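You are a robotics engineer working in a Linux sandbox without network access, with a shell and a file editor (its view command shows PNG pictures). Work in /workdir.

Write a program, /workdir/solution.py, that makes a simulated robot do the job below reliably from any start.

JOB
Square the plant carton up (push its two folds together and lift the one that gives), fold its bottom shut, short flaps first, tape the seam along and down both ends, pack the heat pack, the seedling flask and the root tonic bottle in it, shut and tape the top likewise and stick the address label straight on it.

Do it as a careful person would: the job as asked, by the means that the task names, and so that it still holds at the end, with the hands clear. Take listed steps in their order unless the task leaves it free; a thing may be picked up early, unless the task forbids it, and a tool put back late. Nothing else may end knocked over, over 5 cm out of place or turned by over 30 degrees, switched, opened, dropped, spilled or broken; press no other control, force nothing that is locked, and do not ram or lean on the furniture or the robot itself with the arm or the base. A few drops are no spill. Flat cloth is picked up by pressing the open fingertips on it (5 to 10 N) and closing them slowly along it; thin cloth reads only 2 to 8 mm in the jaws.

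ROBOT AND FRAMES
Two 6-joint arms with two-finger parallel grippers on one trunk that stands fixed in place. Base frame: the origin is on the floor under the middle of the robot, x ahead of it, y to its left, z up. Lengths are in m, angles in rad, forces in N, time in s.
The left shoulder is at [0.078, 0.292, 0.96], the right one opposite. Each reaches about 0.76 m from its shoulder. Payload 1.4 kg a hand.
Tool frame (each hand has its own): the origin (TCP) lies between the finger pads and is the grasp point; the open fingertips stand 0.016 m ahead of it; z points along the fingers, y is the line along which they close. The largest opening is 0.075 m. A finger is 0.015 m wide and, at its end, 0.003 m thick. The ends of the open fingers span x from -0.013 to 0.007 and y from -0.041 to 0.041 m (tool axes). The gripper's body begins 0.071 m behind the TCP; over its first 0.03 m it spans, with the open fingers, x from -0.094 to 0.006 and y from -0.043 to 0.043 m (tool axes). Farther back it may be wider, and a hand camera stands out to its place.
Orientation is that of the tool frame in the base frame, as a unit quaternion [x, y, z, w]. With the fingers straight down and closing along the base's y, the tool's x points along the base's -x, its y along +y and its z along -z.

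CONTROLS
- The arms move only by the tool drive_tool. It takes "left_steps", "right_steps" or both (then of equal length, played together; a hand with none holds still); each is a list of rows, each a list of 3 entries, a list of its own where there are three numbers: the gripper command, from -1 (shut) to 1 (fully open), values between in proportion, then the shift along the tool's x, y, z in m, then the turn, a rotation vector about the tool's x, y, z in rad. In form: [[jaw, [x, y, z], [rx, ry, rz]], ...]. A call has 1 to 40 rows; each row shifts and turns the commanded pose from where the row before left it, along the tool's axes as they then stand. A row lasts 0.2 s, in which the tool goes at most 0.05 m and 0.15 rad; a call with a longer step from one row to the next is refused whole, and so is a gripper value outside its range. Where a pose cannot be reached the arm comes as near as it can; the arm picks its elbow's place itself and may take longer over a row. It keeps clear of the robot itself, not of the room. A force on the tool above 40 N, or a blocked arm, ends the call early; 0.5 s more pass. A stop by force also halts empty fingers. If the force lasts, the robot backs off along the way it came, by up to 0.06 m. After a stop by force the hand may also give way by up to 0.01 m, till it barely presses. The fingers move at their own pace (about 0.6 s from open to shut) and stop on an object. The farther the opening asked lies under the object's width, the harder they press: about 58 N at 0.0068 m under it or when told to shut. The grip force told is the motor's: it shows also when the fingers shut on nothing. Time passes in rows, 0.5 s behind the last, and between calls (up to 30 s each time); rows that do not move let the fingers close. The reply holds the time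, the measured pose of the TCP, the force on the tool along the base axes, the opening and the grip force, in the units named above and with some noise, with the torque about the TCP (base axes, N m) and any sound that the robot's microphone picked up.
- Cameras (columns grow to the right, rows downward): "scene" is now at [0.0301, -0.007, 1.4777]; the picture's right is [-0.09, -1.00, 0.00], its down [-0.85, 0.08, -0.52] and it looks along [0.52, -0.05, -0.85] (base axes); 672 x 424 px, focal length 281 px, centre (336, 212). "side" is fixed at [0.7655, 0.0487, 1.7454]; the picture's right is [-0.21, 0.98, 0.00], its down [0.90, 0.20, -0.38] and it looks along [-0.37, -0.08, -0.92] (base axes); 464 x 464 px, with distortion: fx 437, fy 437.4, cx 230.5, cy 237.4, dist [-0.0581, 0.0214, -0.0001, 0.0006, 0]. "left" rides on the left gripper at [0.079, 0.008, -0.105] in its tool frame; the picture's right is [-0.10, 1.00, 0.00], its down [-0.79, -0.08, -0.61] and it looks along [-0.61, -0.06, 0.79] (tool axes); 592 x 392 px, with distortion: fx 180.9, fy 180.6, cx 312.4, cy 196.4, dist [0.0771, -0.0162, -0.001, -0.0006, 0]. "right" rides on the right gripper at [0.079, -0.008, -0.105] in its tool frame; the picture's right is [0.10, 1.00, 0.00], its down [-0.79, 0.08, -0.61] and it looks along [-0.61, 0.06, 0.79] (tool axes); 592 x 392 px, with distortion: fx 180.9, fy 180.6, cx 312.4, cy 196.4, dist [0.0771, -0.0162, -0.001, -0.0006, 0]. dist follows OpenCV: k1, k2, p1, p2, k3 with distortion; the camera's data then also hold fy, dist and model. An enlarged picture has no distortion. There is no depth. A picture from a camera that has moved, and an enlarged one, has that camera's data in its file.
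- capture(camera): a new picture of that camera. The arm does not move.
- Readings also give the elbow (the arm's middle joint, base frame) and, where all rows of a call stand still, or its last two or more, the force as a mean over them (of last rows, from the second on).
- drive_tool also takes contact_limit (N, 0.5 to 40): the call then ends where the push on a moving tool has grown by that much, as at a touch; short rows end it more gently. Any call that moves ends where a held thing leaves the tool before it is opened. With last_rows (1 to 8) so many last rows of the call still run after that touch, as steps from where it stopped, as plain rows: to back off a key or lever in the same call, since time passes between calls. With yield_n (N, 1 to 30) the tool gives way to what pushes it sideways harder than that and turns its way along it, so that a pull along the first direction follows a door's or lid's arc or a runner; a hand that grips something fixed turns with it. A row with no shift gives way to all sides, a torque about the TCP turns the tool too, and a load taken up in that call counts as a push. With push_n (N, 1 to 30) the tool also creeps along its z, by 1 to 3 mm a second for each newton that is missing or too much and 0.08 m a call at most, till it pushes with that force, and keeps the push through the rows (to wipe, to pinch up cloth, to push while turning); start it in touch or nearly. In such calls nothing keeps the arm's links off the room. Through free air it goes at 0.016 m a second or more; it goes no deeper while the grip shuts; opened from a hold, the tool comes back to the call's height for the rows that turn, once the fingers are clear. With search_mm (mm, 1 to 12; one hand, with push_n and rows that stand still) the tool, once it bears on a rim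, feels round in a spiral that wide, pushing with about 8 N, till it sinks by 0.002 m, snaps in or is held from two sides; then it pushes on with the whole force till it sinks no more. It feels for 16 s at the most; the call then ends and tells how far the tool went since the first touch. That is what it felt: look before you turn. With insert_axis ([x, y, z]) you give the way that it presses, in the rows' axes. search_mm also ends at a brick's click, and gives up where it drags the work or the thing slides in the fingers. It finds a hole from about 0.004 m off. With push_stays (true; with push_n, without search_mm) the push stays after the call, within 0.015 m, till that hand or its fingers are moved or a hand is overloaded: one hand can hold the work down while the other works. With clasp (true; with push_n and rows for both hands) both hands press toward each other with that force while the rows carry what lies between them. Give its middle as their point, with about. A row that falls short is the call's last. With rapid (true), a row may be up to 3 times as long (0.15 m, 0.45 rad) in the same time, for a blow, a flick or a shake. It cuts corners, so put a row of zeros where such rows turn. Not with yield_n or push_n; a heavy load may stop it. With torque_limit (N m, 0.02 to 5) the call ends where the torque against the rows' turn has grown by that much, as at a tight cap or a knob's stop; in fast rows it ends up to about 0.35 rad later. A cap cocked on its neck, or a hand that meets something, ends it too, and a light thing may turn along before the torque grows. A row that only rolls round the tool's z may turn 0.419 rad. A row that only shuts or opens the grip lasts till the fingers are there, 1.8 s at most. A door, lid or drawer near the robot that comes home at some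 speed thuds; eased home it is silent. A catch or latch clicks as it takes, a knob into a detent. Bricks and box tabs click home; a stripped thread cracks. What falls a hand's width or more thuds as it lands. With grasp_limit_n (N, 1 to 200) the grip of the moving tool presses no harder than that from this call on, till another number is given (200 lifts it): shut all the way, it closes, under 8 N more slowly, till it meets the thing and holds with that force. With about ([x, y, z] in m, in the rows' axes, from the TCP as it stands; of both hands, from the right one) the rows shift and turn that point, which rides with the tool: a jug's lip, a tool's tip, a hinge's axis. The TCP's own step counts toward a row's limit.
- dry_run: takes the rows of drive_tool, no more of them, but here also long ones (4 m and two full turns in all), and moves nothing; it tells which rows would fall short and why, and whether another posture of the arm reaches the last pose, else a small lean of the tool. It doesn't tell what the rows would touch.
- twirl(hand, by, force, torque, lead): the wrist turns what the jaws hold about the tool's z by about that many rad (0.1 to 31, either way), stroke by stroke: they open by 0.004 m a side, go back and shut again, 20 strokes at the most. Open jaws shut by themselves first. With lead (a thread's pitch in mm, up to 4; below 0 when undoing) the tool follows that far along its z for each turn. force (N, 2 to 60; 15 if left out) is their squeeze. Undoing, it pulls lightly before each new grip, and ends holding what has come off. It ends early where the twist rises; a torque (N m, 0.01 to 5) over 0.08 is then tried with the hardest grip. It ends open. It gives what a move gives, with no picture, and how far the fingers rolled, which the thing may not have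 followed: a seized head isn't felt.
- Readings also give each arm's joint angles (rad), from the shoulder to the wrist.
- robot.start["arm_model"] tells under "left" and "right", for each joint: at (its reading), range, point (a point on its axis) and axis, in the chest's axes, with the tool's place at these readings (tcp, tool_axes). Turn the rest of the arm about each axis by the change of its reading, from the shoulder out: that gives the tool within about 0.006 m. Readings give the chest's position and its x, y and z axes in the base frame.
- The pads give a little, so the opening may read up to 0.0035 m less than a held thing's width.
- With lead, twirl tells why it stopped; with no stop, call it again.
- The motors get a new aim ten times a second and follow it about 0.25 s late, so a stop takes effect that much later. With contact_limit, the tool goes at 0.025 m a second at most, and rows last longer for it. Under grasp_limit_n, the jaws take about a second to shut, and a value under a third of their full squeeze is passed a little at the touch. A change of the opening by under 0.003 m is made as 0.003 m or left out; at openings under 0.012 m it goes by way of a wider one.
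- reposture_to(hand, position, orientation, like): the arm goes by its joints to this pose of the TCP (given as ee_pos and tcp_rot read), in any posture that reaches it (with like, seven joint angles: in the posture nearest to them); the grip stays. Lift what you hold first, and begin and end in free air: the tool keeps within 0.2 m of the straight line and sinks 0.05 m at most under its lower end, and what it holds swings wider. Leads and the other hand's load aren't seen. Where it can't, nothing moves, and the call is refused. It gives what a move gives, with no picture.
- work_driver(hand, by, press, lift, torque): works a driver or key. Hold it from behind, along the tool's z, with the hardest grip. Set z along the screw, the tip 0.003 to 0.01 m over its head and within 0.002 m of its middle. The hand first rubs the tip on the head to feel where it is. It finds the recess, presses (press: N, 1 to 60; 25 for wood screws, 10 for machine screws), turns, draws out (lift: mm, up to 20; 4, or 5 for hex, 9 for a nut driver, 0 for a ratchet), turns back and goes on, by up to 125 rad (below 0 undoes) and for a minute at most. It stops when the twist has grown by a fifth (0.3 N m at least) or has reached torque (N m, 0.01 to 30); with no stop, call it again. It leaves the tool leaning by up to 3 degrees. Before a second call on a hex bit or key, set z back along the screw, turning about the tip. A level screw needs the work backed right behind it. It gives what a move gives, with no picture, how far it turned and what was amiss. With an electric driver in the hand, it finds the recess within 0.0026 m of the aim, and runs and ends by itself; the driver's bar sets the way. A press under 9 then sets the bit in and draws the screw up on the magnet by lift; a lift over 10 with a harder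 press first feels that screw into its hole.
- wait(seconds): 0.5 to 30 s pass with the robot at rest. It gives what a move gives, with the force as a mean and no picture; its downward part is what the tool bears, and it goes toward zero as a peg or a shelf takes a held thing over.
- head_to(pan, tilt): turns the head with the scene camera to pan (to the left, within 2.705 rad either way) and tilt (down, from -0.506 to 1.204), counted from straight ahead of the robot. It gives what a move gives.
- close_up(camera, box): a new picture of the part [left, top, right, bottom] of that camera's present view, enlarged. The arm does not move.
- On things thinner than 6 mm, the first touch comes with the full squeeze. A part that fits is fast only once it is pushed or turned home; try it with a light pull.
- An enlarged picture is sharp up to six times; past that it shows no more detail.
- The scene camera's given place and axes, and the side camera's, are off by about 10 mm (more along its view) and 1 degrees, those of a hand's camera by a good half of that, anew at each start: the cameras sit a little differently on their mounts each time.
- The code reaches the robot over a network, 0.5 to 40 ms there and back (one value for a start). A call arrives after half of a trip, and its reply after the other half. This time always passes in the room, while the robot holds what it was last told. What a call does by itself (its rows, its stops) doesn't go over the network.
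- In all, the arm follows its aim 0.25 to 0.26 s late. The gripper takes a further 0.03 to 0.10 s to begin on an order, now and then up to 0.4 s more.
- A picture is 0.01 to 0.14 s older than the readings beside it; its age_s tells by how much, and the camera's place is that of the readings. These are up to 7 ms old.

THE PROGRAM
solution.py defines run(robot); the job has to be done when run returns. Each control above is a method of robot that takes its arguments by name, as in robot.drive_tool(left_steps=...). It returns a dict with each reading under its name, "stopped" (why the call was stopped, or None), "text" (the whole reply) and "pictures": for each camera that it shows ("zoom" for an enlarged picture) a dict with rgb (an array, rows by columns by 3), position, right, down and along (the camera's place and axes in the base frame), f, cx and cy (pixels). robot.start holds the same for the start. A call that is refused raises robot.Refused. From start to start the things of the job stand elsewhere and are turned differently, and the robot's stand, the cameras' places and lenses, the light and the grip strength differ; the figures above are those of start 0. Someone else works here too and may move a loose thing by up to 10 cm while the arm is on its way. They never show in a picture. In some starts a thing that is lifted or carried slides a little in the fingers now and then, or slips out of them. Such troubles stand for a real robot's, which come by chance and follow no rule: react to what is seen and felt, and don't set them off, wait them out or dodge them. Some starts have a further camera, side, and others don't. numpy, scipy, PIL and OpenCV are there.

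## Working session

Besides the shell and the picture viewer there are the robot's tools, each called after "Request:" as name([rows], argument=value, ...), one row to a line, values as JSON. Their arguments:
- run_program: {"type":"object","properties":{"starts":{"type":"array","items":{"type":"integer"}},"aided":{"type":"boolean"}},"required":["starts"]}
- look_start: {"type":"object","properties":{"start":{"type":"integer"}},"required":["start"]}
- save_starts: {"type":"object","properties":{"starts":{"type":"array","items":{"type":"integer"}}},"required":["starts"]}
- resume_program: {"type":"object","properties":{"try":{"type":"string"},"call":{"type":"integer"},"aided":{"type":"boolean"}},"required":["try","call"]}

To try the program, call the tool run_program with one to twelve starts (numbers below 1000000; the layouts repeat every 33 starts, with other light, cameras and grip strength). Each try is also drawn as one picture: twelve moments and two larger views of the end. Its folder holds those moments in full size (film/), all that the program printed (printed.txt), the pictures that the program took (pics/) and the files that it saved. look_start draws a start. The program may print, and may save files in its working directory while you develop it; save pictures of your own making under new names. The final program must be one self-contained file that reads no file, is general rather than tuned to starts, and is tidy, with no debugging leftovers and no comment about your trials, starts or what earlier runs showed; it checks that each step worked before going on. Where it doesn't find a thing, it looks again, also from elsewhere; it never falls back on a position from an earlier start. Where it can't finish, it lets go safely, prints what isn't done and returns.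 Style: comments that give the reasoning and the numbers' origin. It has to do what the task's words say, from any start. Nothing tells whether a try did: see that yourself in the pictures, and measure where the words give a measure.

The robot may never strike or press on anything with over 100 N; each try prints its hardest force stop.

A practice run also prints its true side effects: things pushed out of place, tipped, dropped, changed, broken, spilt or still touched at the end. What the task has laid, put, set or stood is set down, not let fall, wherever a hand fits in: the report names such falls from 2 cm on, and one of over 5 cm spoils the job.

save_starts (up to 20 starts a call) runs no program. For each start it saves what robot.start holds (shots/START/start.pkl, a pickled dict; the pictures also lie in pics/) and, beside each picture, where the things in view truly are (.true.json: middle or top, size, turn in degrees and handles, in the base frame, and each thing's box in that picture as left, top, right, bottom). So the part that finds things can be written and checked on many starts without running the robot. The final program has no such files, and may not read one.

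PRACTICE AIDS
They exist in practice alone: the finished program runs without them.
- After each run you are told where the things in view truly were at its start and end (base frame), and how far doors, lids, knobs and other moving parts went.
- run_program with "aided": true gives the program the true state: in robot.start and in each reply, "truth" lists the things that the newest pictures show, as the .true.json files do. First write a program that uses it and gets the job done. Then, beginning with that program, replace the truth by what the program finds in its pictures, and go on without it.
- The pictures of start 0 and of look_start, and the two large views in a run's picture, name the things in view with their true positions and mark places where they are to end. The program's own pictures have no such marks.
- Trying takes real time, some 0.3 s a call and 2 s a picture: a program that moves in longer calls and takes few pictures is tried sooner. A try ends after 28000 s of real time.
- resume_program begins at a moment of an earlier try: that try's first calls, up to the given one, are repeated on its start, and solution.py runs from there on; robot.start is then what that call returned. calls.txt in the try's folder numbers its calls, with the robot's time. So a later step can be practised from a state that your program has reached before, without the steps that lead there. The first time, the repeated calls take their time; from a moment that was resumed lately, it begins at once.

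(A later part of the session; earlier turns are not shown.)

```bash
cd /workdir && cat src/b_rig.py
```

```text
# ------------------------------------------------------------------- motion

HANDS = ("left", "right")
OPEN, SHUT, PINCH = 1.0, -1.0, -0.96       # the last leaves 0.0015 m, less than the card's thickness
MAX_OPENING = 0.075
TIP = 0.016                                 # the fingertips' place along the tool's z
STIFFNESS = vec(80, 80, 80, 12, 12, 12)     # N m per rad: each joint's torque over its lag, from the readings
LAG = vec(0.004, 0.011, 0.009, 0.010, 0.010, 0.008)     # rad by which friction holds each joint back
MOST_GIVE = vec(0.098, 0.31)                # m and rad: a tool that stands farther short of its command counts as blocked


class Mishap(Exception):
    """A step did not work, but may do so when it is tried again from a new look."""


def jaw_for(width):
    return float(np.clip(2 * width / MAX_OPENING - 1, -1, 1))


def line(A, B, step=0.03, turn=0.12):
    """Poses from A (left out) to B, no more than step (m) and turn (rad) apart."""
    d, a = apart(A, B)
    n = max(1, math.ceil(max(d / step, a / turn) - 1e-6))
    return [blend(A, B, (i + 1) / n) for i in range(n)]


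def through(A, ways, step=0.03, turn=0.12):
    out = []
    for B in ways:
        out += line(A, B, step, turn)
        A = B
    return out


class Arm:
    """One arm, steered by true tool poses in the base frame.

    The motors' readings differ from true poses by the joints' zero offsets and a shift of the whole arm.
    The joints are soft springs with friction, so the command is the aim plus what each joint will lag by:
    its friction, the load's weight and the push that is wanted.
    """

    def __init__(self, rig, hand):
        self.rig, self.hand = rig, hand
        self.offset, self.shift = np.zeros(6), np.zeros(3)
        self.jaw = jaw_for(self.opening())
        self.weight, self.weight_at = 0.0, np.zeros(3)
        self.push_at = vec(0, 0, TIP)       # where in the tool frame a push acts
        self.load = None                    # the name of what the jaws hold
        self.told, self.told_is_sure = self.motor_pose(), True
        self.restart()

    def restart(self):
        """Aim at where the arm is, with no push, as at the start and after a stop."""
        self.aim = self.read()
        self.lead, self.trim = np.zeros(6), np.zeros(6)
        self.push = np.zeros(3)

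    def confirm_told(self):
        """In free air: give the commanded pose outright, for after a stop it is only known roughly."""
        if not self.told_is_sure:
            self.rig.call("reposture_to", hand=self.hand, position=self.told[:3, 3].tolist(),
                          orientation=Rotation.from_matrix(self.told[:3, :3]).as_quat().tolist())
            self.told_is_sure = True

    def motor_pose(self):
        reply = self.rig.reply
        return pose(reply[self.hand + "_ee_pos"], Rotation.from_quat(reply[self.hand + "_tcp_rot"]).as_matrix())

    def joints(self):
        return ik(self.hand, self.motor_pose())[0]

    def tool_at(self, q):
        return shifted(fk(self.hand, q + self.offset), self.shift)

    def read(self):
        return self.tool_at(self.joints())

    def solve(self, T):
        """The motors' angles for a true pose, and their margin to the joints' ends."""
        q, margin = ik(self.hand, shifted(T, -self.shift), self.offset)
        return q - self.offset, margin

    def margin(self, T):
        return self.solve(T)[1]

    def set_offset(self, offset, shift):
        q = self.solve(self.aim)[0]
        self.offset, self.shift = offset, shift
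        self.aim = self.tool_at(q)

    def opening(self):
        return self.rig.reply[self.hand + "_opening"]

    def force(self):
        return np.array(self.rig.reply[self.hand + "_contact_force"])

    def is_squeezing(self):
        """Jaws that are told to stop just short of shut press only if something is between them."""
        return self.rig.reply[self.hand + "_gripper_force"] > 3

    def is_false_alarm(self, stop, poses, row):
        """Empty fingers that lose touch with something pass for having lost it, and an arm that sags under the gun for blocked."""
        if "blocked" in stop:
            return self.load == "gun" and not self.push.any() and row == len(poses[self]) - 1 and apart(self.motor_pose(), poses[self][row])[0] < 0.11
        return "held thing" in stop and self.load is None and self.jaw != PINCH

    def command(self, T, push):
        """Take T as the next aim; returns the motor pose to ask for."""
        q = self.solve(T)[0]
        change = q - self.solve(self.aim)[0]
        self.aim = T
        self.lead = np.clip(self.lead + 10 * change, -LAG, LAG)
        self.trim = self.trim * math.exp(-np.linalg.norm(change) / 0.5)     # a trim holds near its posture only
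        tool, points, axes = chain(self.hand, q + self.offset)
        moment = (np.cross(apply(tool, self.push_at) - points, push)
                  + np.cross(apply(tool, self.weight_at) - points, self.weight * UP))
        give = np.sum(axes * moment, 1) / STIFFNESS
        give += self.lead + self.trim
        q = q + give / max(1.0, *(apart(tool, fk(self.hand, q + self.offset + give)) / MOST_GIVE))
        return fk(self.hand, np.clip(q, Q_LOW + 0.005, Q_HIGH - 0.005))

    def move(self, *ways, step=0.03, turn=0.12, push=None, **options):
        """Along straight lines; the push (N, base axes) changes evenly to the one given, or to none."""
        return self.rig.play({self: through(self.aim, ways, step, turn)}, {self: push}, **options)

    def move_by(self, d, **options):
        return self.move(shifted(self.aim, d), **options)

    def arc(self, T, start=None):
        """The path to T that is straight in the joints; unlike a straight line it never leaves their range."""
        a, b = self.solve(self.aim if start is None else start)[0], self.solve(T)[0]
        fine = [self.tool_at(a + (b - a) * s) for s in np.linspace(0, 1, 21)]
        worst = np.max([apart(A, B) for A, B in zip(fine, fine[1:])], axis=0)
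        n = max(1, math.ceil(20 * max(worst[0] / 0.035, worst[1] / 0.11)))
        return [self.tool_at(a + (b - a) * (i + 1) / n) for i in range(n)]

    def swing(self, T):
        return self.rig.play({self: self.arc(T)})

    def grip(self, jaw, force=None):
        self.jaw = jaw
        options = {} if force is None else {"grasp_limit_n": force}
        self.rig.play({self: [self.aim]}, {self: self.push}, **options)
        return self.opening()

    def settle(self, tolerance=0.001, tries=4):
        """In free air: trim each joint until the tool reads its aim. If it does not follow, it touches something."""
        before = math.inf
        for _ in range(tries):
            d, a = apart(self.read(), self.aim)
            if d < tolerance and a < 12 * tolerance or d > max(0.007, 0.8 * before):
                break
            before = d
            error = self.solve(self.aim)[0] - self.joints()
            off = np.abs(error) > tolerance * vec(1, 1, 1, 2, 2, 5)
            self.lead = np.where(off, 0.8 * LAG * np.sign(error), self.lead)
            self.trim = np.clip(self.trim + np.where(off, error, 0) * 0.9, -0.1, 0.1)
            self.rig.play({self: [self.aim]}, {self: self.push})


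class Rig:
    """The robot with its two arms and its last readings."""

    def __init__(self, robot):
        self.robot = robot
        self.reply = robot.start
        self.left, self.right = self.arms = [Arm(self, hand) for hand in HANDS]

    def arm(self, hand):
        return self.left if hand == "left" else self.right

    def call(self, name, **args):
        reply = getattr(self.robot, name)(**args)
        if "left_ee_pos" in reply:
            self.reply = reply
        return reply

    def play(self, paths, pushes=None, **options):
        """Run each arm's poses, one a row, side by side; a push is one force to change to, or one for each row."""
        n, commands = max(len(p) for p in paths.values()), {}
        for arm, path in paths.items():
            push = (pushes or {}).get(arm)
            push = np.zeros(3) if push is None else np.asarray(push, float)
            pushed = push if push.ndim == 2 else np.linspace(arm.push, push, n + 1)[1:]
            commands[arm] = [arm.command(path[min(i, len(path) - 1)], pushed[i]) for i in range(n)]
            arm.push = pushed[-1]
        try:
            while n:
                held = {arm: [arm.told] * n for arm in self.arms}
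                done = self.drive(commands, options)
                if stop := self.reply["stopped"]:       # a harmless one, after which both arms need their commands again
                    commands, done = {**held, **commands}, min(done, n - 1)
                    if "blocked" in stop:
                        self.left.told = commands[self.left][done]
                        self.left.confirm_told()
                        if done == n - 1:
                            del commands[self.left]
                commands, n = {arm: c[done:] for arm, c in commands.items()}, n - done
        except Mishap:
            for arm in self.arms if self.reply["stopped"] else paths:
                arm.restart()
            raise

    def drive(self, commands, options):
        """Send as many of these motor poses as one call takes, and return how many are behind us.

        drive_tool's rows count from the commanded pose, which the robot does not tell, so it is tracked here.
        """
        poses, ends = {arm: [arm.told] for arm in commands}, []
        for goals in zip(*commands.values()):
            parts = max(len(line(p[-1], T, 0.048, 0.145)) for p, T in zip(poses.values(), goals))
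            if ends and ends[-1] + parts > 40:
                break
            for p, T in zip(poses.values(), goals):
                p += [blend(p[-1], T, (k + 1) / parts) for k in range(parts)]
            ends.append(len(p) - 1)
        reply = self.call("drive_tool", **options, **{
            arm.hand + "_steps": [[arm.jaw, D[:3, 3].tolist(), rotvec(D[:3, :3]).tolist()] for D in map(np.matmul, map(inv, p), p[1:])]
            for arm, p in poses.items()})
        # A stop ends the call, and so does a row that falls short.
        stop = re.match(r"stopped in row (\d+) \((left|right)", reply["stopped"] or "")
        short = {hand: (int(row), float(d), float(a)) for hand, row, d, a in re.findall(
            r"(left|right) hand out of reach.*?row (\d+).*?short by ([\d.]+) m and ([\d.]+) rad", reply["text"])}
        row = int(stop[1]) if stop else min((s[0] for s in short.values()), default=ends[-1])
        for arm, p in poses.items():
            arm.told = p[row]
            if arm.hand in short:
                d, a = apart(p[row - 1], p[row])
                back = short[arm.hand][1] / d if d > 0.2 * a else short[arm.hand][2] / max(a, 1e-6)
                arm.told = blend(p[row], p[row - 1], min(1.0, back))
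            arm.told_is_sure &= not short
        for arm in self.arms if reply["stopped"] else ():       # a stop resets both commands to the measured poses
            arm.told, arm.told_is_sure = arm.motor_pose(), False
        if reply["stopped"] and not (stop and self.arm(stop[2]).is_false_alarm(reply["stopped"], poses, row)):
            raise Mishap(reply["stopped"])
        if any(d > 0.015 or a > 0.08 for _, d, a in short.values()):
            raise Mishap("an arm was held back short of its aim")
        return max(1, sum(end <= row for end in ends))

    def move_both(self, left, right, step=0.03, turn=0.12, pushes=(None, None), **options):
        goals = dict(zip(self.arms, (left, right)))
        n = max(len(line(arm.aim, T, step, turn)) for arm, T in goals.items())
        return self.play({arm: [blend(arm.aim, T, (i + 1) / n) for i in range(n)] for arm, T in goals.items()},
                         dict(zip(self.arms, pushes)), **options)

    def picture(self, camera, box=None):
        if box is None:
            return self.call("capture", camera=camera)["pictures"][camera]
        return self.call("close_up", camera=camera, box=[int(round(v)) for v in box])["pictures"]["zoom"]
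```

```bash
cd /workdir && cat src/k_tape.py
```

```text
# --------------------------------------------------------------------- taping
# The gun's frame lies in its handle: x toward the roller, y toward the side of the roll, z along the roll's axis.
# It lays tape toward its -y, and the blade behind the roller bites when the handle is leant far back.

ROLLER, ROLLER_RADIUS = vec(0.236, -0.033, 0), 0.012
GUN_WEIGHT, GUN_MIDDLE = 4.0, vec(0.115, 0.015, 0)
HANDLE_WIDTH = 0.022
GUN_LIFT = 0.05                         # its sagging head then clears the table by 2 cm
FINGER_EDGE = vec(0.005, 0, TIP)        # where sloping fingers touch a level face
# The tape takes from about 4.5 N on and drags with 1 N. Card slides at a quarter of its load, between hand and
# top alike, so the hand that holds the carton presses with as much as it can without counting as blocked.
WALL_PUSH, TOP_PUSH, DRAG, HOLD_PUSH = 5.7, 8.0, 1.1, 15.0
TAB = 0.052                             # how far the roller goes down each end
SPRUNG = rad(54)                        # where long flaps rest that have been pressed shut
FIRST_LEAN, LAST_LEAN = rad(8), rad(-52)
# The wrist cannot roll far enough to hold the gun upright in the grip in which it can take it from its place,
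# so the gun is laid down crosswise and taken again with the hand turned round.
WORK_GRIP = pose((0.04, 0, -0.004), frame(-UP, -EY))
# In the other grips the wide side of the fingers faces the roll, and clears it only if they lean by 20 degrees.
CARRYING_GRIPS = [pose(WORK_GRIP[:3, 3], rot(EY, -rad(lean)) @ frame(-UP, EY)) for lean in (20, 27, 34, 41)]
GUN_BALLS = np.array([(x, 0, 0, 0.017) for x in np.linspace(-0.045, 0.075, 6)] + [(*ROLL, 0.03)]
                     + [(*(ROLL + vec(0.044 * math.cos(a), 0.044 * math.sin(a), z)), 0.011)
                        for a in np.arange(14) * math.pi / 7 for z in (-0.018, 0.018)]
                     + [(x, y, z, 0.012) for x, y in (ROLLER[:2], (0.215, -0.018), (0.19, -0.02), (0.195, 0.005)) for z in (-0.016, 0.016)])
ROLL_FACE = [("green", disc(ROLL + 0.025 * UP, 0.037, 0.0), silhouette), ("tape", disc(ROLL + 0.025 * UP, 0.054, 0.0), silhouette)]


def seam_frame(carton):
    """At the middle of the shut upper face: x along the seam, away from the robot, z up."""
    s = unit(carton.T[:3, 0] * (1, 1, 0))
    s *= np.sign(s[0] + s[1])
    return pose(carton.T[:3, 3] + RIM * UP, np.column_stack([s, np.cross(UP, s), UP]))


def gun_pose(x, z, lean, y=0.0):
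    """In the seam's frame: the gun with the roller's middle at (x, y, z) and the handle leant back by lean."""
    R = rot(EY, -lean) @ np.column_stack([-UP, -EX, EY])
    return pose(vec(x, y, z) - R @ ROLLER, R)


def hold_pose(x, heading, slope, z=0.0):
    """In the seam's frame: the open right hand with a fingertip on each long flap."""
    return tip_pose(vec(x, 0, z), pointing(rad(heading), rad(slope), math.pi), FINGER_EDGE)


class Taping(Folding):
    """The left hand works the gun while the right hand holds the flaps down."""

    def take_gun(self, grip):
        arm = self.rig.left
        arm.jaw = OPEN
        T = self.reach_for("gun", arm, lambda: (lean_in(arm, shifted(self.places["gun"] @ grip, 0.08 * UP)), self.places["gun"] @ grip))
        arm.move(shifted(T, 0.035 * UP))
        self.close_in(arm, "gun", T)
        self.pick_up(arm, "gun", grip, HANDLE_WIDTH, 200)
        if self.gun_home is None:
            self.gun_home = self.taken[0]
        self.hold_gun(grip)
        arm.move(shifted(T, GUN_LIFT * UP))

    def hold_gun(self, grip):
        arm = self.rig.left
        self.taken, self.held["left"] = (self.taken[0], grip), placed_balls(inv(grip), GUN_BALLS)
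        arm.weight, arm.weight_at, arm.push_at = GUN_WEIGHT, apply(inv(grip), GUN_MIDDLE), apply(inv(grip), ROLLER)

    def raise_gun(self):
        arm = self.rig.left
        arm.move(lean_in(arm, shifted(arm.aim, max(0.0, TABLE + 0.145 - arm.aim[2, 3]) * UP)))

    def see_grip(self):
        """The work grip as it really is: the gun can slide and tilt between the pads, and its roll shows how far."""
        T, view = self.rig.left.read(), self.eyes.look("left")
        maps = colour_maps(view, plan_grid(0.3, 0.6, -0.2, 0.2, TABLE, 0.01))

        def gun(x):
            return T @ inv(pose(WORK_GRIP[:3, 3] + (x[0], 0, x[1]), rot(EY, x[2]) @ WORK_GRIP[:3, :3]))

        G, share = max((fit_parts(view, maps, ROLL_FACE, lambda x: gun(x + (slide, 0, tilt)), (0.01, 0.003, 0.1))
                        for slide in (0, -0.008, -0.016, 0.008) for tilt in (0, -0.08, -0.16, 0.08)), key=lambda fit: fit[1])
        note("grip", (inv(G) @ T)[:3, 3] - WORK_GRIP[:3, 3], "roller", apply(WORK_GRIP @ inv(T) @ G, ROLLER) - ROLLER, "share %.2f" % share)
        if DEBUG: DEBUG("grip")
        if share < 0.1:
            raise Mishap("the gun sits badly in the hand")
        return inv(G) @ T

    def lay_gun(self, G, grip):
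        """The heavy gun is carried no higher than it has to be."""
        arm, T = self.rig.left, shifted(G @ grip, GUN_LIFT * UP)
        ways = [through(arm.aim, [shifted(blend(arm.aim, T, 0.5), (*d, 0)), T]) for d in
                ((0, 0), (-0.05, 0), (0, 0.05), (-0.08, -0.03), (-0.1, -0.08))] if arm.aim[2, 3] < T[2, 3] + 0.02 else []
        need = min(0.01, *(self.gap(arm, P, ("table",)) - 0.003 for P in (arm.aim, T)))
        way = next((way for way in ways if min(self.gap(arm, P, ("table",)) for P in way) > need), None)
        note("low way", way is not None)
        if way:
            self.rig.play({arm: way})
        else:
            self.raise_gun()
            self.travel(arm, lean_in(arm, shifted(G @ grip, 0.12 * UP)))
        arm.move(T, shifted(G @ grip, 0.02 * UP))
        arm.settle(0.002)
        arm.move(G @ grip, step=0.005)
        self.laid(arm, G)
        arm.move(arm.aim)
        arm.grip(OPEN)
        arm.move(shifted(G @ grip, 0.035 * UP), lean_in(arm, shifted(G @ grip, 0.08 * UP)))

    def carry_gun(self, G):
        """Lay the gun at G, with the fingers as upright as the reach allows."""
        arm = self.rig.left
        grip = max(CARRYING_GRIPS, key=lambda grip: min(0.12, *(arm.margin(shifted(P @ grip, 0.04 * UP)) for P in (G, self.places["gun"]))))
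        self.take_gun(grip)
        self.lay_gun(G, grip)

    def crosswise(self):
        """A place for the gun on the free front of the bench, square to the arm and far to the left."""
        arm, others, best = self.rig.left, [t for name, t in self.things.items() if name != "gun"], (-1.0, None)
        for x in self.table_edge + vec(-0.02, 0.005, 0.03, 0.055, 0.08):
            for y in self.bench_edge + np.arange(0.04, 0.22, 0.02):
                R = rot(UP, math.atan2(y + 0.09 - BASE_Y, x - 0.09 - BASE_X) - rad(95))
                G = pose(vec(x, y, TABLE) - R @ ROLL, R) @ STANCE["gun"]
                room = min(clearance(placed_balls(G, GUN_BALLS), others),
                           *(self.gap(arm, shifted(G @ grip, z * UP), ("arm", "gun", "table"), MAX_OPENING)
                             for grip in (WORK_GRIP, CARRYING_GRIPS[0]) for z in (0, 0.04)))
                best = max(best, (min(room, 0.015) + 0.03 * (y - x), G), key=lambda b: b[0])
        return best[1]

    def roller(self):
        """Where the roller's middle is in the seam's frame."""
        arm = self.rig.left
        return apply(inv(self.seam) @ arm.read(), arm.push_at)

    def steer(self, x, z, lean, along, up, step=0.005):
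        """Take the roller to (x, z) with this push, and keep it over the seam. Returns where it got to."""
        self.rig.left.move(self.seam @ gun_pose(x, z, lean, self.across) @ self.taken[1], step=step, turn=0.07,
                           push=self.seam[:3, :3] @ vec(along, 0, up))
        self.sounds += self.rig.reply.get("heard") or ""
        at = self.roller()
        self.across = np.clip(self.across - 0.6 * at[1], -0.015, 0.015)
        note("steer", vec(x, z, lean, along, up), at, self.rig.reply.get("heard"))
        return at

    def expect_roller(self, is_on_track):
        if not is_on_track or abs(self.roller()[1]) > 0.018:
            raise Mishap("the roller has left the seam")

    def expect_tape(self, stretch, rips):
        """The tape rips off its roll audibly for every 2 cm that are laid, and it snaps if it has been left behind."""
        sounds, self.sounds = self.sounds, ""
        note("rips", stretch, sounds.count("rip"))
        if sounds.count("rip") < rips or "snap" in sounds:
            raise Mishap("the tape did not take on the " + stretch)

    def shut_long_flaps(self):
        """Catch both sprung flaps from above. Near their free edges they take less force to hold down."""
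        arm, S = self.rig.right, self.seam

        def at(z):      # steep fingers keep the camera, which hangs under the hand, off the flaps
            return lean_in(arm, S @ hold_pose(0.05, 10, 58, z), apply(S, (0.05, 0, z)))

        arm.jaw, arm.push_at = OPEN, FINGER_EDGE
        self.travel(arm, at(0.09))
        self.check_carton()
        arm.move(at(0.065))
        arm.settle()
        arm.move(at(0.042), step=0.006)
        across = 0.0        # a hand that strays sideways has too short a lever on one of the flaps
        for z, opening, force in ((0.03, 0.075, 7), (0.015, 0.075, 10), (0.006, 0.05, 12), (0.002, 0.045, 12.5), (0.002, 0.045, 13.5)):
            arm.jaw = jaw_for(opening)
            arm.move(shifted(at(z), across * S[:3, 1]), step=0.005, push=-force * UP)
            across = np.clip(across - 0.6 * self.holding_tips()[1], -0.008, 0.008)
            note("shutting", self.holding_tips())
        self.set_carton(with_flaps(self.carton, LONG_FLAPS, math.pi / 2))
        self.rig.call("wait", seconds=SET_TIME)
        note("shut", self.holding_tips())
        if DEBUG: DEBUG("shut")
        if not -0.009 < self.holding_tips()[2] < 0.015:
            raise Mishap("the long flaps do not shut")

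    def holding_tips(self):
        """Where the middle between the right hand's fingertips is in the seam's frame."""
        return apply(inv(self.seam) @ self.rig.right.read(), FINGER_EDGE)

    def hold_down(self, T):
        arm = self.rig.right
        arm.jaw, arm.push_at = OPEN, FINGER_EDGE
        self.travel(arm, shifted(T, 0.03 * UP))
        arm.settle(0.002)
        arm.move(T, step=0.008, push=-3 * UP)
        arm.move(T, push=-9 * UP)
        arm.move(T, push=-HOLD_PUSH * UP)

    def hold_aside(self):
        """Hold the flaps from the side, to make room for the gun. The swing there may drag the carton, so the seam is found anew."""
        arm, T = self.rig.right, self.seam @ hold_pose(0.05, 73, 22)
        if self.carton.flaps[self.carton.upper_end()][FRONT] > SPRUNG:
            self.hold_down(T)
        else:
            self.shut_long_flaps()
            arm.jaw = OPEN
            arm.move(T, turn=0.06, push=-11 * UP)
            arm.move(T, push=-HOLD_PUSH * UP)
        note("held", self.holding_tips())
        off = self.see_carton()
        self.seam = seam_frame(self.carton)
        note("dragged", off, math.degrees(heading_of(self.carton)), self.holding_tips())
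        if DEBUG: DEBUG("held")
        if off > 0.025 or self.holding_tips()[1] < -0.008:
            raise Mishap("the carton has slid along with the holding hand")

    def lift_hold(self, height=0.05):
        arm = self.rig.right
        arm.move(arm.aim, push=-4 * UP)
        arm.move(*(lean_in(arm, shifted(arm.aim, s * height * UP)) for s in (0.5, 1)), step=0.01)

    def tape_first_end(self):
        """Up the near wall and round its edge. The soft arm would spring past the edge, so the push is eased there."""
        r, lean = ROLLER_RADIUS, FIRST_LEAN
        self.across = 0.0
        aside, near = (self.seam @ gun_pose(-END - r - 0.02, -TAB, lean, y) for y in (0.04, 0))
        self.travel(self.rig.left, aside @ self.taken[1])       # the swing must keep well clear of the holding arm's elbow
        self.hold_gun(self.see_grip())
        self.rig.left.move(near @ self.taken[1])
        self.rig.left.settle(0.0015, 3)
        self.steer(-END - r, -TAB, lean, 0, 0)
        wall = self.steer(-END - r, -TAB, lean, 2, 0)[0]
        self.steer(wall, -TAB, lean, 4, 0)
        self.steer(wall, -TAB, lean, WALL_PUSH, DRAG / 2)
        high = 0.0      # under the push the soft arm rides up the wall
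        for z in (-0.036, -0.021, -0.008):
            at = self.steer(wall, z - high, lean, WALL_PUSH, DRAG)
            self.expect_roller(at[0] < wall + 0.022)
            high += at[2] - z
        z = -0.004 - high / 2
        wall = self.steer(wall, z, lean, 2, DRAG)[0]
        while self.steer(wall, z := z + 0.004, lean, 2, DRAG)[0] < wall + 0.008:
            self.expect_roller(z < 0.035)
        x = edge = wall + r - 0.004        # the grip gives
        while self.steer(x := max(x + 0.004, edge + 0.014), z, lean, DRAG / 2, DRAG)[0] < edge + 0.01:
            self.expect_roller(x < edge + 0.035)
        for force in (1.5, 4, TOP_PUSH):
            self.expect_roller(self.steer(x, r, lean, DRAG / 2, -force)[2] > 0)
        self.steer(edge + 0.045, r, lean, DRAG / 2, -TOP_PUSH)
        self.expect_tape("near end", 3)
        self.see_grip()
        return edge

    def tape_top(self, edge):
        r = ROLLER_RADIUS
        self.lift_hold()
        self.park(self.rig.right)
        for s in np.arange(1, 6) / 5:
            lean = FIRST_LEAN + s * (LAST_LEAN - FIRST_LEAN)
            self.expect_roller(self.steer(edge + 0.04 + s * (2 * END - 0.07), r, lean, DRAG / 2, -TOP_PUSH, 0.008)[2] > -0.004)
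        self.expect_tape("top", 6)
        self.see_grip()
        self.hold_down(self.seam @ hold_pose(-0.04, 20, 45))

    def tape_last_end(self, edge):
        r, lean, x = ROLLER_RADIUS, LAST_LEAN, edge - 0.014
        self.steer(x, r, lean, DRAG / 2, -TOP_PUSH)
        top = self.steer(x, r, lean, DRAG / 2, -2.5)[2]
        while self.steer(x := x + 0.004, top, lean, DRAG / 2, -2.5)[2] > top - 0.009:
            self.expect_roller(x < edge + 0.04)
        z, x = -0.012, max(x - 0.004, edge + r)
        while (at := self.steer(x, z, lean, -1, -DRAG / 2))[2] > -0.01:
            self.expect_roller((z := z - 0.004) > -0.032)
        sag, self.sounds = max(0.0, z - at[2] - 0.004), ""
        wall = self.steer(x, z + sag, lean, -3, -DRAG / 2)[0]
        for z in (z, -0.035, -TAB):
            self.expect_roller(self.steer(wall, z + sag, lean, -WALL_PUSH, -DRAG / 2)[0] > wall - 0.015)
        self.steer(wall, -TAB, lean, 0, 0)
        self.expect_tape("far end", 2)
        self.taped.add(self.carton.upper_end())
        self.steer(wall + 0.02, -TAB + 0.01, rad(-42), 0, 0)
        self.steer(wall + 0.025, 0.06, rad(-25), 0, 0, 0.012)       # drawn away, the tape snaps off

    def break_off(self):
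        """The gun leaves first, while the other hand still holds the carton against the tape's pull.

        That hand then rises above the flaps, which may spring up after it.
        """
        left, right = self.rig.arms
        near = [arm for arm in self.rig.arms if self.things["carton"].gap(self.balls(arm, arm.read())) < 0.03]
        self.doubt_flaps()
        left.restart()
        try:
            if left in near:
                out = self.seam[:3, :3] @ vec(0.015 * np.sign(self.roller()[0]), 0.008, 0.01)
                left.move(shifted(left.aim, out), lean_in(left, shifted(left.aim, out + self.seam[:3, :3] @ vec(0, 0.05, 0.11))), step=0.012)
        finally:
            if right in near:
                self.lift_hold(0.1)

    def doubt_flaps(self):
        """Flaps that have been pressed shut spring up again, unless a little tape has taken on them."""
        end = self.carton.upper_end()
        if end not in self.taped and self.carton.flaps[end][FRONT] >= SPRUNG:
            self.set_carton(*(with_flaps(self.carton, LONG_FLAPS, angle) for angle in (SPRUNG, math.pi / 2)))

    def tape_seam(self):
        self.seam, self.sounds = seam_frame(self.carton), ""
        try:
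            self.hold_aside()
            edge = self.tape_first_end()
            self.tape_top(edge)
            self.tape_last_end(edge + 2 * END)
        except Mishap:
            self.break_off()
            raise
        self.lift_hold()
        self.park(self.rig.right)
```

```bash
cd /workdir && cat src/x_job.py src/z_run.py; cat /tmp/bl2.py
```

```text
# ------------------------------------------------------------- the whole job

class Job(Labelling):
    def __init__(self, robot):
        self.rig = Rig(robot)
        self.eyes = Eyes(self.rig)
        Room.__init__(self, self.rig)
        self.gun_home, self.lost, self.free_up_to, self.taped, self.label_is_down = None, None, math.inf, set(), False

    def prepare(self):
        rig = self.rig
        rig.call("head_to", pan=0.1, tilt=1.0)
        rig.play({arm: arm.arc(PARK[arm.hand]) for arm in rig.arms})
        if not any(calibrate(rig, self.eyes) for _ in range(3)):
            raise Mishap("the cameras cannot be matched to the flat carton")
        self.set_carton(lying(flat_pose(*see_flat(self.eyes)[0]), FLAT_ANGLE))
        self.set_table(*find_table(self.eyes.look()))
        for name in PARTS:
            self.search(name)

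    def draw_back(self, arm):
        """Take the push off, let go of the carton, rise clear of it and draw away from the other arm."""
        arm.restart()
        if arm.load not in (None, "label") and self.has_lost(arm):
            self.lost = (arm.load, arm.aim @ inv(self.taken[1]))
            self.laid(arm, self.lost[1])
        if apart(arm.aim, PARK[arm.hand])[0] < 0.03:
            return
        arm.move(arm.aim)
        if arm.load is None:
            arm.grip(max(arm.jaw, jaw_for(arm.opening() + 0.012)))
            arm.move(lean_in(arm, arm.aim @ pose((0, 0, -0.035))), step=0.012)
        for _ in range(10):
            is_clear = clearance(self.balls(arm), self.things.values()) > 0.02
            if is_clear and balls_gap(self.balls(arm), self.beside(arm)) > 0.07:
                break
            arm.move(lean_in(arm, shifted(arm.aim, 0.025 * (SIDE[arm.hand] * EY if is_clear else UP))))

    def let_go(self):
        """Draw the hands back and put down what the left one holds."""
        for arm in self.rig.arms:
            self.draw_back(arm)
        self.park(self.rig.right)
        if self.rig.left.load:
            self.rig.left.confirm_told()
        if self.rig.left.load == "gun":
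            self.lay_gun(*self.taken)
        elif self.rig.left.load:
            self.set_down(self.rig.left.load, *self.taken, 0.06)

    def recover(self):
        self.let_go()
        self.doubt_flaps()
        is_tube = abs(self.carton.T[2, 2]) < 0.5 and not self.taped
        self.look_round(shear=is_tube and self.carton.angle > rad(10))
        if self.lost:
            self.find_lost(*self.lost)
            self.lost = None

    def do(self, step, has_worked):
        """Every step starts from what is seen, so after a mishap it can simply be begun again."""
        mishap = None
        for _ in range(7):
            try:
                if mishap:
                    self.recover()
                if not has_worked():
                    step()
                    self.look_round()
                if has_worked():
                    return
                raise Mishap("it did not work")
            except (Mishap, self.rig.robot.Refused) as error:
                mishap = error
                note("MISHAP", str(error)[:150])
                if DEBUG: DEBUG("mishap")
        raise mishap

    def give_up(self):
        """Leave the place as tidy as may be, with the hands clear."""
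        try:
            self.let_go()
            if self.gun_home is not None and not self.gun_is_home():
                self.carry_gun(self.gun_home)
            self.park()
        except (Mishap, self.rig.robot.Refused) as error:
            print("Could not tidy up, as %s." % error)

    def gun_is_ready(self):
        G = self.places["gun"]
        return G[1, 3] > self.bench_edge and self.rig.left.margin(G @ WORK_GRIP) > 0.02

    def gun_is_home(self):
        d, a = apart(self.places["gun"], self.gun_home)
        return d < 0.025 and a < rad(12)

    def make_room(self):
        flat = self.carton.as_flat()
        y = self.flat_goal(vec(*flat[:2, 3], yaw_of(flat)))[1]
        note("room", y, self.bench_edge - y)
        self.free_up_to = min(y + FLAT_HALF[1] + 0.125, self.bench_edge - 0.16)
        if not self.clear_table(self.free_up_to):
            self.lay_flat_carton()
            if not self.clear_table(self.free_up_to):
                raise Mishap("an item cannot be reached")

    def stand_bottom_up(self):
        if self.carton.angle < rad(80):
            self.square_up()
        self.turn_carton(0, FOLDING_SPOT)

    def tip_on_end(self):
        self.bring_carton(FOLDING_SPOT, 0.0, 0.03, rad(7))
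        self.turn_carton(1, TIPPING_SPOT)

    def tape(self):
        if not self.gun_is_ready():
            self.carry_gun(self.crosswise())
        self.bring_carton(self.taping_spot(), TAPING_HEADING, 0.014, rad(4))
        self.take_gun(WORK_GRIP)
        self.raise_gun()
        self.tape_seam()
        self.lay_gun(*self.taken)

    def closing(self, end, name):
        def folded(flap):
            return self.carton.flaps[end][flap] > rad(40)

        return [("fold the %s's short flaps in" % name, self.fold_short_flaps, lambda: folded(RIGHT)),
                ("crease the %s's far flap" % name, self.crease_far_flap, lambda: folded(FRONT) or folded(BACK)),
                ("crease the %s's near flap" % name, self.crease_near_flap, lambda: folded(FRONT) and folded(BACK)),
                ("shut and tape the " + name, self.tape, lambda: end in self.taped)]

    def steps(self):
        """What is to be done, how, and the test that it has worked."""
        return [("lay the tape gun ready", lambda: self.carry_gun(self.crosswise()), self.gun_is_ready),
                ("make room", self.make_room, lambda: not self.in_the_way(self.free_up_to)),
                ("square the carton up", self.square_up, lambda: self.carton.angle > rad(86)),
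                ("stand it bottom up", self.stand_bottom_up, lambda: self.carton.T[2, 2] < -0.9),
                *self.closing(BOTTOM, "bottom"),
                ("tip it on end", self.tip_on_end, lambda: self.carton.T[2, 2] > -0.5),
                ("stand it upright", lambda: self.right_carton(self.spot(PACKING_SPOT), PACKING_HEADING), lambda: self.carton.T[2, 2] > 0.9),
                *(("pack the " + name, partial(self.pack, name), lambda name=name: name not in self.places) for name in PACKING),
                *self.closing(TOP, "top"),
                ("put the tape gun back", lambda: self.carry_gun(self.gun_home), self.gun_is_home),
                ("stick the label on", self.stick_label, lambda: self.label_on_carton() is not None),
                ("press it down", self.press_label, lambda: self.label_is_down)]


def run(robot):
    job = Job(robot)
    steps = job.steps()
    try:
        job.prepare()
        while steps:
            job.do(*steps[0][1:])
            del steps[0]
    except Exception as error:      # whatever went wrong, the hands must not stay where they are
        print("Stopped, as %s. Not done: %s." % (error, "; ".join(name for name, _, _ in steps)))
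        job.give_up()
exec(open('tools.py').read())
def scan(R):
    rec=pickle.load(open(R+'/rec.pkl','rb'));T={};out=[];P={}
    for r in rec:
        st=r['r'].get('stopped');m=re.match(r'stopped in row (\d+)',st or '');row={}
        for h in HANDS:
            M=mpose(r,h);T.setdefault(h,M);P.setdefault(h,M)
            if r['name']=='reposture_to' and r['args']['hand']==h: T[h]=pose(r['args']['position'],Rotation.from_quat(r['args']['orientation']).as_matrix())
            rows=r['args'].get(h+'_steps',[]) if r['name']=='drive_tool' else [];T0=T[h]
            for x in rows[:int(m[1])] if m else rows: T[h]=T[h]@pose(x[1],Rotation.from_rotvec(x[2]).as_matrix())
            row[h]=(len(rows),apart(T0,P[h]),apart(T[h],M),apart(T0,T[h]),M[:3,3],r['last'][h+'_opening'],T[h][:3,3])
            if st: T[h]=M
            P[h]=M
        out.append((r['n'],st,row))
    return out
if __name__=='__main__':
  for R in ('122_start181','128_start216','130_start216','140_start247','140_start249'):
    for n,st,row in scan('runs/'+R):
        if st and 'blocked' in st:
            l,r=row['left'],row['right']
            print(R[-3:],n,st[15:24],l[0],'before %.3f %.2f after %.3f %.2f move %.3f %.2f'%(*l[1],*l[2],*l[3]),l[4].round(2),'o%.0f'%(l[5]*1000),'| R %.3f %.2f'%r[1],r[4].round(2))
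```

```bash
cd /workdir && python3 /tmp/bl2.py 2>&1 | head -50; python3 - <<'E'
import pickle
rec=pickle.load(open('runs/140_start249/rec.pkl','rb'))
k=0
for r in rec:
    st=r['r'].get('stopped')
    if st and 'blocked' in st:
        print(r['n'], r['r'].get('text','')[:900]); k+=1
        if k>1: break
print(rec[5].keys(), rec[5]['r'].keys())
E
```

```text
181 614 16 (left  32 before 1.117 2.03 after 0.753 2.21 move 0.463 1.68 [0.59 0.58 0.91] o22 | R 0.004 0.02 [ 0.25 -0.53  1.  ]
181 658 18 (right 0 before 0.024 0.07 after 0.034 0.11 move 0.000 0.00 [0.13 0.72 0.88] o22 | R 0.089 0.24 [0.53 0.06 0.9 ]
181 711 1 (right  0 before 0.024 0.06 after 0.034 0.11 move 0.000 0.00 [0.14 0.72 0.88] o22 | R 0.045 0.13 [0.54 0.06 0.92]
181 760 2 (right  0 before 0.025 0.07 after 0.034 0.11 move 0.000 0.00 [0.13 0.73 0.87] o22 | R 0.070 0.20 [0.56 0.08 0.94]
216 799 24 (left  24 before 0.039 0.17 after 0.079 0.27 move 0.334 0.93 [ 0.27 -0.07  1.05] o22 | R 0.092 0.30 [0.48 0.06 0.96]
216 811 1 (left h 1 before 0.018 0.05 after 0.045 0.14 move 0.000 0.00 [ 0.2  -0.03  1.18] o22 | R 0.006 0.02 [ 0.26 -0.54  1.01]
216 814 1 (left h 1 before 0.000 0.00 after 0.046 0.16 move 0.033 0.11 [ 0.2  -0.03  1.16] o22 | R 0.000 0.00 [ 0.26 -0.54  1.01]
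216 787 40 (left  40 before 0.215 1.90 after 1.066 1.98 move 0.882 3.14 [ 0.3  -0.09  1.24] o22 | R 0.001 0.00 [ 0.27 -0.54  1.  ]
216 791 1 (left h 1 before 0.046 0.16 after 0.077 0.26 move 0.000 0.00 [ 0.23 -0.1   1.16] o22 | R 0.005 0.01 [ 0.26 -0.54  1.  ]
216 794 1 (left h 1 before 0.050 0.16 after 0.080 0.27 move 0.000 0.00 [ 0.23 -0.09  1.16] o22 | R 0.004 0.01 [ 0.26 -0.54  1.  ]
216 797 1 (left h 1 before 0.056 0.17 after 0.085 0.28 move 0.000 0.00 [ 0.23 -0.09  1.15] o22 | R 0.004 0.01 [ 0.26 -0.54  1.  ]
216 807 1 (left h 1 before 0.048 0.16 after 0.081 0.27 move 0.000 0.00 [ 0.23 -0.1   1.16] o22 | R 0.002 0.01 [ 0.26 -0.54  1.  ]
216 810 1 (left h 1 before 0.051 0.16 after 0.082 0.27 move 0.000 0.00 [ 0.23 -0.09  1.15] o22 | R 0.002 0.01 [ 0.26 -0.54  1.  ]
216 813 1 (left h 1 before 0.058 0.18 after 0.088 0.29 move 0.000 0.00 [ 0.23 -0.09  1.15] o22 | R 0.002 0.01 [ 0.26 -0.54  1.  ]
247 449 13 (left  31 before 0.013 0.06 after 0.100 0.24 move 0.393 1.37 [0.63 0.49 0.99] o22 | R 0.005 0.02 [ 0.25 -0.54  1.01]
247 456 1 (left h 19 before 0.072 0.20 after 0.111 0.24 move 0.035 0.13 [0.62 0.5  0.9 ] o22 | R 0.000 0.00 [ 0.25 -0.54  1.01]
247 458 and): the 0 before 0.000 0.00 after 0.123 0.33 move 0.000 0.00 [0.57 0.49 0.79] o22 | R 0.000 0.00 [ 0.25 -0.54  1.01]
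247 462 1 (left h 1 before 0.027 0.08 after 0.146 0.37 move 0.005 0.12 [0.59 0.49 0.79] o22 | R 0.000 0.00 [ 0.25 -0.54  1.01]
247 467 and): the 0 before 0.000 0.00 after 0.008 0.09 move 0.000 0.00 [0.55 0.46 0.78] o22 | R 0.000 0.00 [ 0.25 -0.54  1.01]
247 468 1 (left h 1 before 0.000 0.00 after 0.025 0.12 move 0.025 0.07 [0.54 0.47 0.79] o22 | R 0.000 0.00 [ 0.25 -0.53  1.01]
247 469 and): the 0 before 0.024 0.21 after 0.023 0.28 move 0.000 0.00 [0.54 0.47 0.79] o22 | R 0.000 0.00 [ 0.25 -0.53  1.01]
247 470 1 (left h 0 before 0.000 0.00 after 0.003 0.05 move 0.000 0.00 [0.54 0.47 0.79] o22 | R 0.000 0.00 [ 0.25 -0.53  1.01]
249 526 1 (left h 1 before 0.047 0.15 after 0.086 0.28 move 0.013 0.03 [ 0.26 -0.07  1.06] o22 | R 0.093 0.29 [0.48 0.06 0.96]
249 531 1 (left h 1 before 0.049 0.16 after 0.086 0.30 move 0.016 0.06 [ 0.28 -0.06  1.06] o22 | R 0.091 0.29 [0.48 0.06 0.96]
249 537 1 (left h 1 before 0.022 0.05 after 0.046 0.14 move 0.016 0.09 [ 0.22 -0.    1.19] o22 | R 0.015 0.10 [0.49 0.06 1.05]
249 607 1 (left h 1 before 0.048 0.16 after 0.085 0.28 move 0.011 0.04 [ 0.26 -0.07  1.07] o22 | R 0.093 0.29 [0.49 0.06 0.96]
249 611 4 (left h 4 before 0.053 0.16 after 0.079 0.26 move 0.021 0.03 [ 0.28 -0.06  1.07] o22 | R 0.091 0.29 [0.48 0.06 0.96]
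249 618 3 (left h 3 before 0.065 0.23 after 0.097 0.34 move 0.010 0.00 [ 0.28 -0.06  1.1 ] o22 | R 0.090 0.28 [0.48 0.05 0.96]
249 684 40 (left  40 before 0.023 0.06 after 0.067 0.25 move 0.719 2.76 [0.22 0.06 1.12] o22 | R 0.093 0.29 [0.49 0.06 0.96]
249 689 1 (left h 1 before 0.042 0.13 after 0.079 0.27 move 0.011 0.05 [ 0.27 -0.07  1.06] o22 | R 0.091 0.28 [0.48 0.06 0.96]
249 692 1 (left h 1 before 0.048 0.15 after 0.087 0.28 move 0.011 0.03 [ 0.27 -0.07  1.07] o22 | R 0.091 0.27 [0.49 0.05 0.96]
249 700 4 (left h 4 before 0.060 0.22 after 0.099 0.35 move 0.025 0.01 [ 0.28 -0.06  1.08] o22 | R 0.090 0.27 [0.48 0.05 0.96]
249 706 1 (left h 1 before 0.023 0.05 after 0.048 0.15 move 0.016 0.10 [ 0.23 -0.01  1.21] o22 | R 0.019 0.10 [0.49 0.05 1.04]
249 776 40 (left  40 before 0.022 0.06 after 0.066 0.25 move 0.732 2.76 [0.23 0.05 1.12] o22 | R 0.093 0.29 [0.48 0.06 0.96]
249 1105 1 (left h 1 before 0.045 0.14 after 0.078 0.25 move 0.013 0.06 [ 0.29 -0.06  0.99] o22 | R 0.091 0.26 [0.5  0.06 0.89]
249 1161 40 (left  40 before 0.024 0.06 after 0.072 0.29 move 0.664 2.70 [0.36 0.19 1.17] o22 | R 0.092 0.27 [0.5  0.07 0.89]
249 1170 1 (left h 1 before 0.046 0.15 after 0.078 0.27 move 0.011 0.06 [ 0.3  -0.05  1.  ] o22 | R 0.091 0.28 [0.5  0.07 0.89]
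249 1176 1 (left h 1 before 0.025 0.05 after 0.050 0.14 move 0.014 0.09 [0.25 0.   1.12] o22 | R 0.017 0.10 [0.5  0.07 0.97]
249 1221 40 (left  40 before 0.023 0.06 after 0.074 0.29 move 0.674 2.72 [0.37 0.2  1.17] o22 | R 0.092 0.26 [0.51 0.06 0.89]
249 1234 3 (left h 3 before 0.070 0.24 after 0.102 0.36 move 0.014 0.00 [ 0.31 -0.06  1.03] o22 | R 0.090 0.26 [0.51 0.06 0.89]
249 1367 40 (left  40 before 0.025 0.07 after 0.070 0.28 move 0.686 2.76 [0.37 0.2  1.18] o22 | R 0.093 0.27 [0.52 0.06 0.88]
249 1379 3 (left h 3 before 0.070 0.26 after 0.103 0.37 move 0.014 0.00 [ 0.31 -0.05  1.02] o22 | R 0.092 0.27 [0.52 0.06 0.88]
249 1442 3 (left h 3 before 0.070 0.25 after 0.103 0.37 move 0.013 0.00 [ 0.31 -0.06  1.03] o22 | R 0.093 0.27 [0.52 0.06 0.88]
249 1499 1 (left h 1 before 0.048 0.15 after 0.081 0.27 move 0.006 0.02 [ 0.29 -0.07  1.  ] o22 | R 0.093 0.27 [0.52 0.06 0.88]
249 1507 4 (left h 4 before 0.071 0.25 after 0.104 0.37 move 0.015 0.00 [ 0.31 -0.05  1.02] o22 | R 0.091 0.27 [0.52 0.06 0.88]
526 time: 865.7
left_ee_pos: [0.2582, -0.0703, 1.065]
left_tcp_rot: [0.423, 0.581, -0.292, 0.631]
left_contact_force: [-0.7, -0.2, -1.1]
left_wrist_torque: [-0.15, -0.02, 0.04]
left_opening: 0.0217
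left_gripper_force: 58.5
left_joint angles: [1.122, -0.271, 0.0, 2.482, -0.607, 1.63, -0.194]
left_elbow: [0.038, 0.3458, 1.214]
right_ee_pos: [0.4821, 0.0588, 0.9625]
right_tcp_rot: [0.626, -0.492, -0.464, -0.388]
right_contact_force: [-0.9, 1.6, 2.3]
right_wrist_torque: [0.1, 0.0, 0.04]
right_opening: 0.0745
right_gripper_force: 0.1
right_joint angles: [0.442, 0.771, 0.0, 1.211, 0.469, 0.354, -0.878]
right_elbow: [0.2439, -0.2129, 1.1493]
left joints allow a turn about the tool's z of: [1.745, -2.094]
chest position: [0.0001, -0.0, 0.96]
chest axes: [[1.0, 0.0, 0.0], [0.0, 1.0, 0.0], [0.0, 0.0, 1.0]]
head pan, tilt: [0.099, 0.998]
stops so far: 1
stopped in row 1 (left hand): the arm was blocked
531 time: 871.1
left_ee_pos: [0.2783, -0.0604, 1.0639]
left_tcp_rot: [0.432, 0.578, -0.297, 0.625]
left_contact_force: [0.0, 0.2, -0.1]
left_wrist_torque: [-0.1, -0.01, -0.05]
left_opening: 0.0217
left_gripper_force: 58.6
left_joint angles: [1.023, -0.267, 0.0, 2.475, -0.595, 1.508, -0.201]
left_elbow: [0.034, 0.3419, 1.215]
right_ee_pos: [0.4807, 0.0598, 0.9637]
right_tcp_rot: [0.626, -0.48, -0.471, -0.395]
right_contact_force: [-0.7, 0.9, 1.5]
right_wrist_torque: [0.2, -0.12, 0.12]
right_opening: 0.0745
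right_gripper_force: 0.1
right_joint angles: [0.44, 0.764, 0.0, 1.237, 0.426, 0.33, -0.873]
right_elbow: [0.2431, -0.214, 1.1512]
left joints allow a turn about the tool's z of: [1.745, -2.269]
chest position: [0.0001, -0.0, 0.96]
chest axes: [[1.0, 0.0, 0.0001], [0.0, 1.0, 0.0], [-0.0001, 0.0, 1.0]]
head pan, tilt: [0.099, 0.998]
heard: rip, snap
stops so far: 2
stopped in row 1 (left hand
dict_keys(['n', 'name', 'args', 'aim', 'told', 'r', 'last', 'pics']) dict_keys(['stopped', 'text', 'taken', 'truth'])
```

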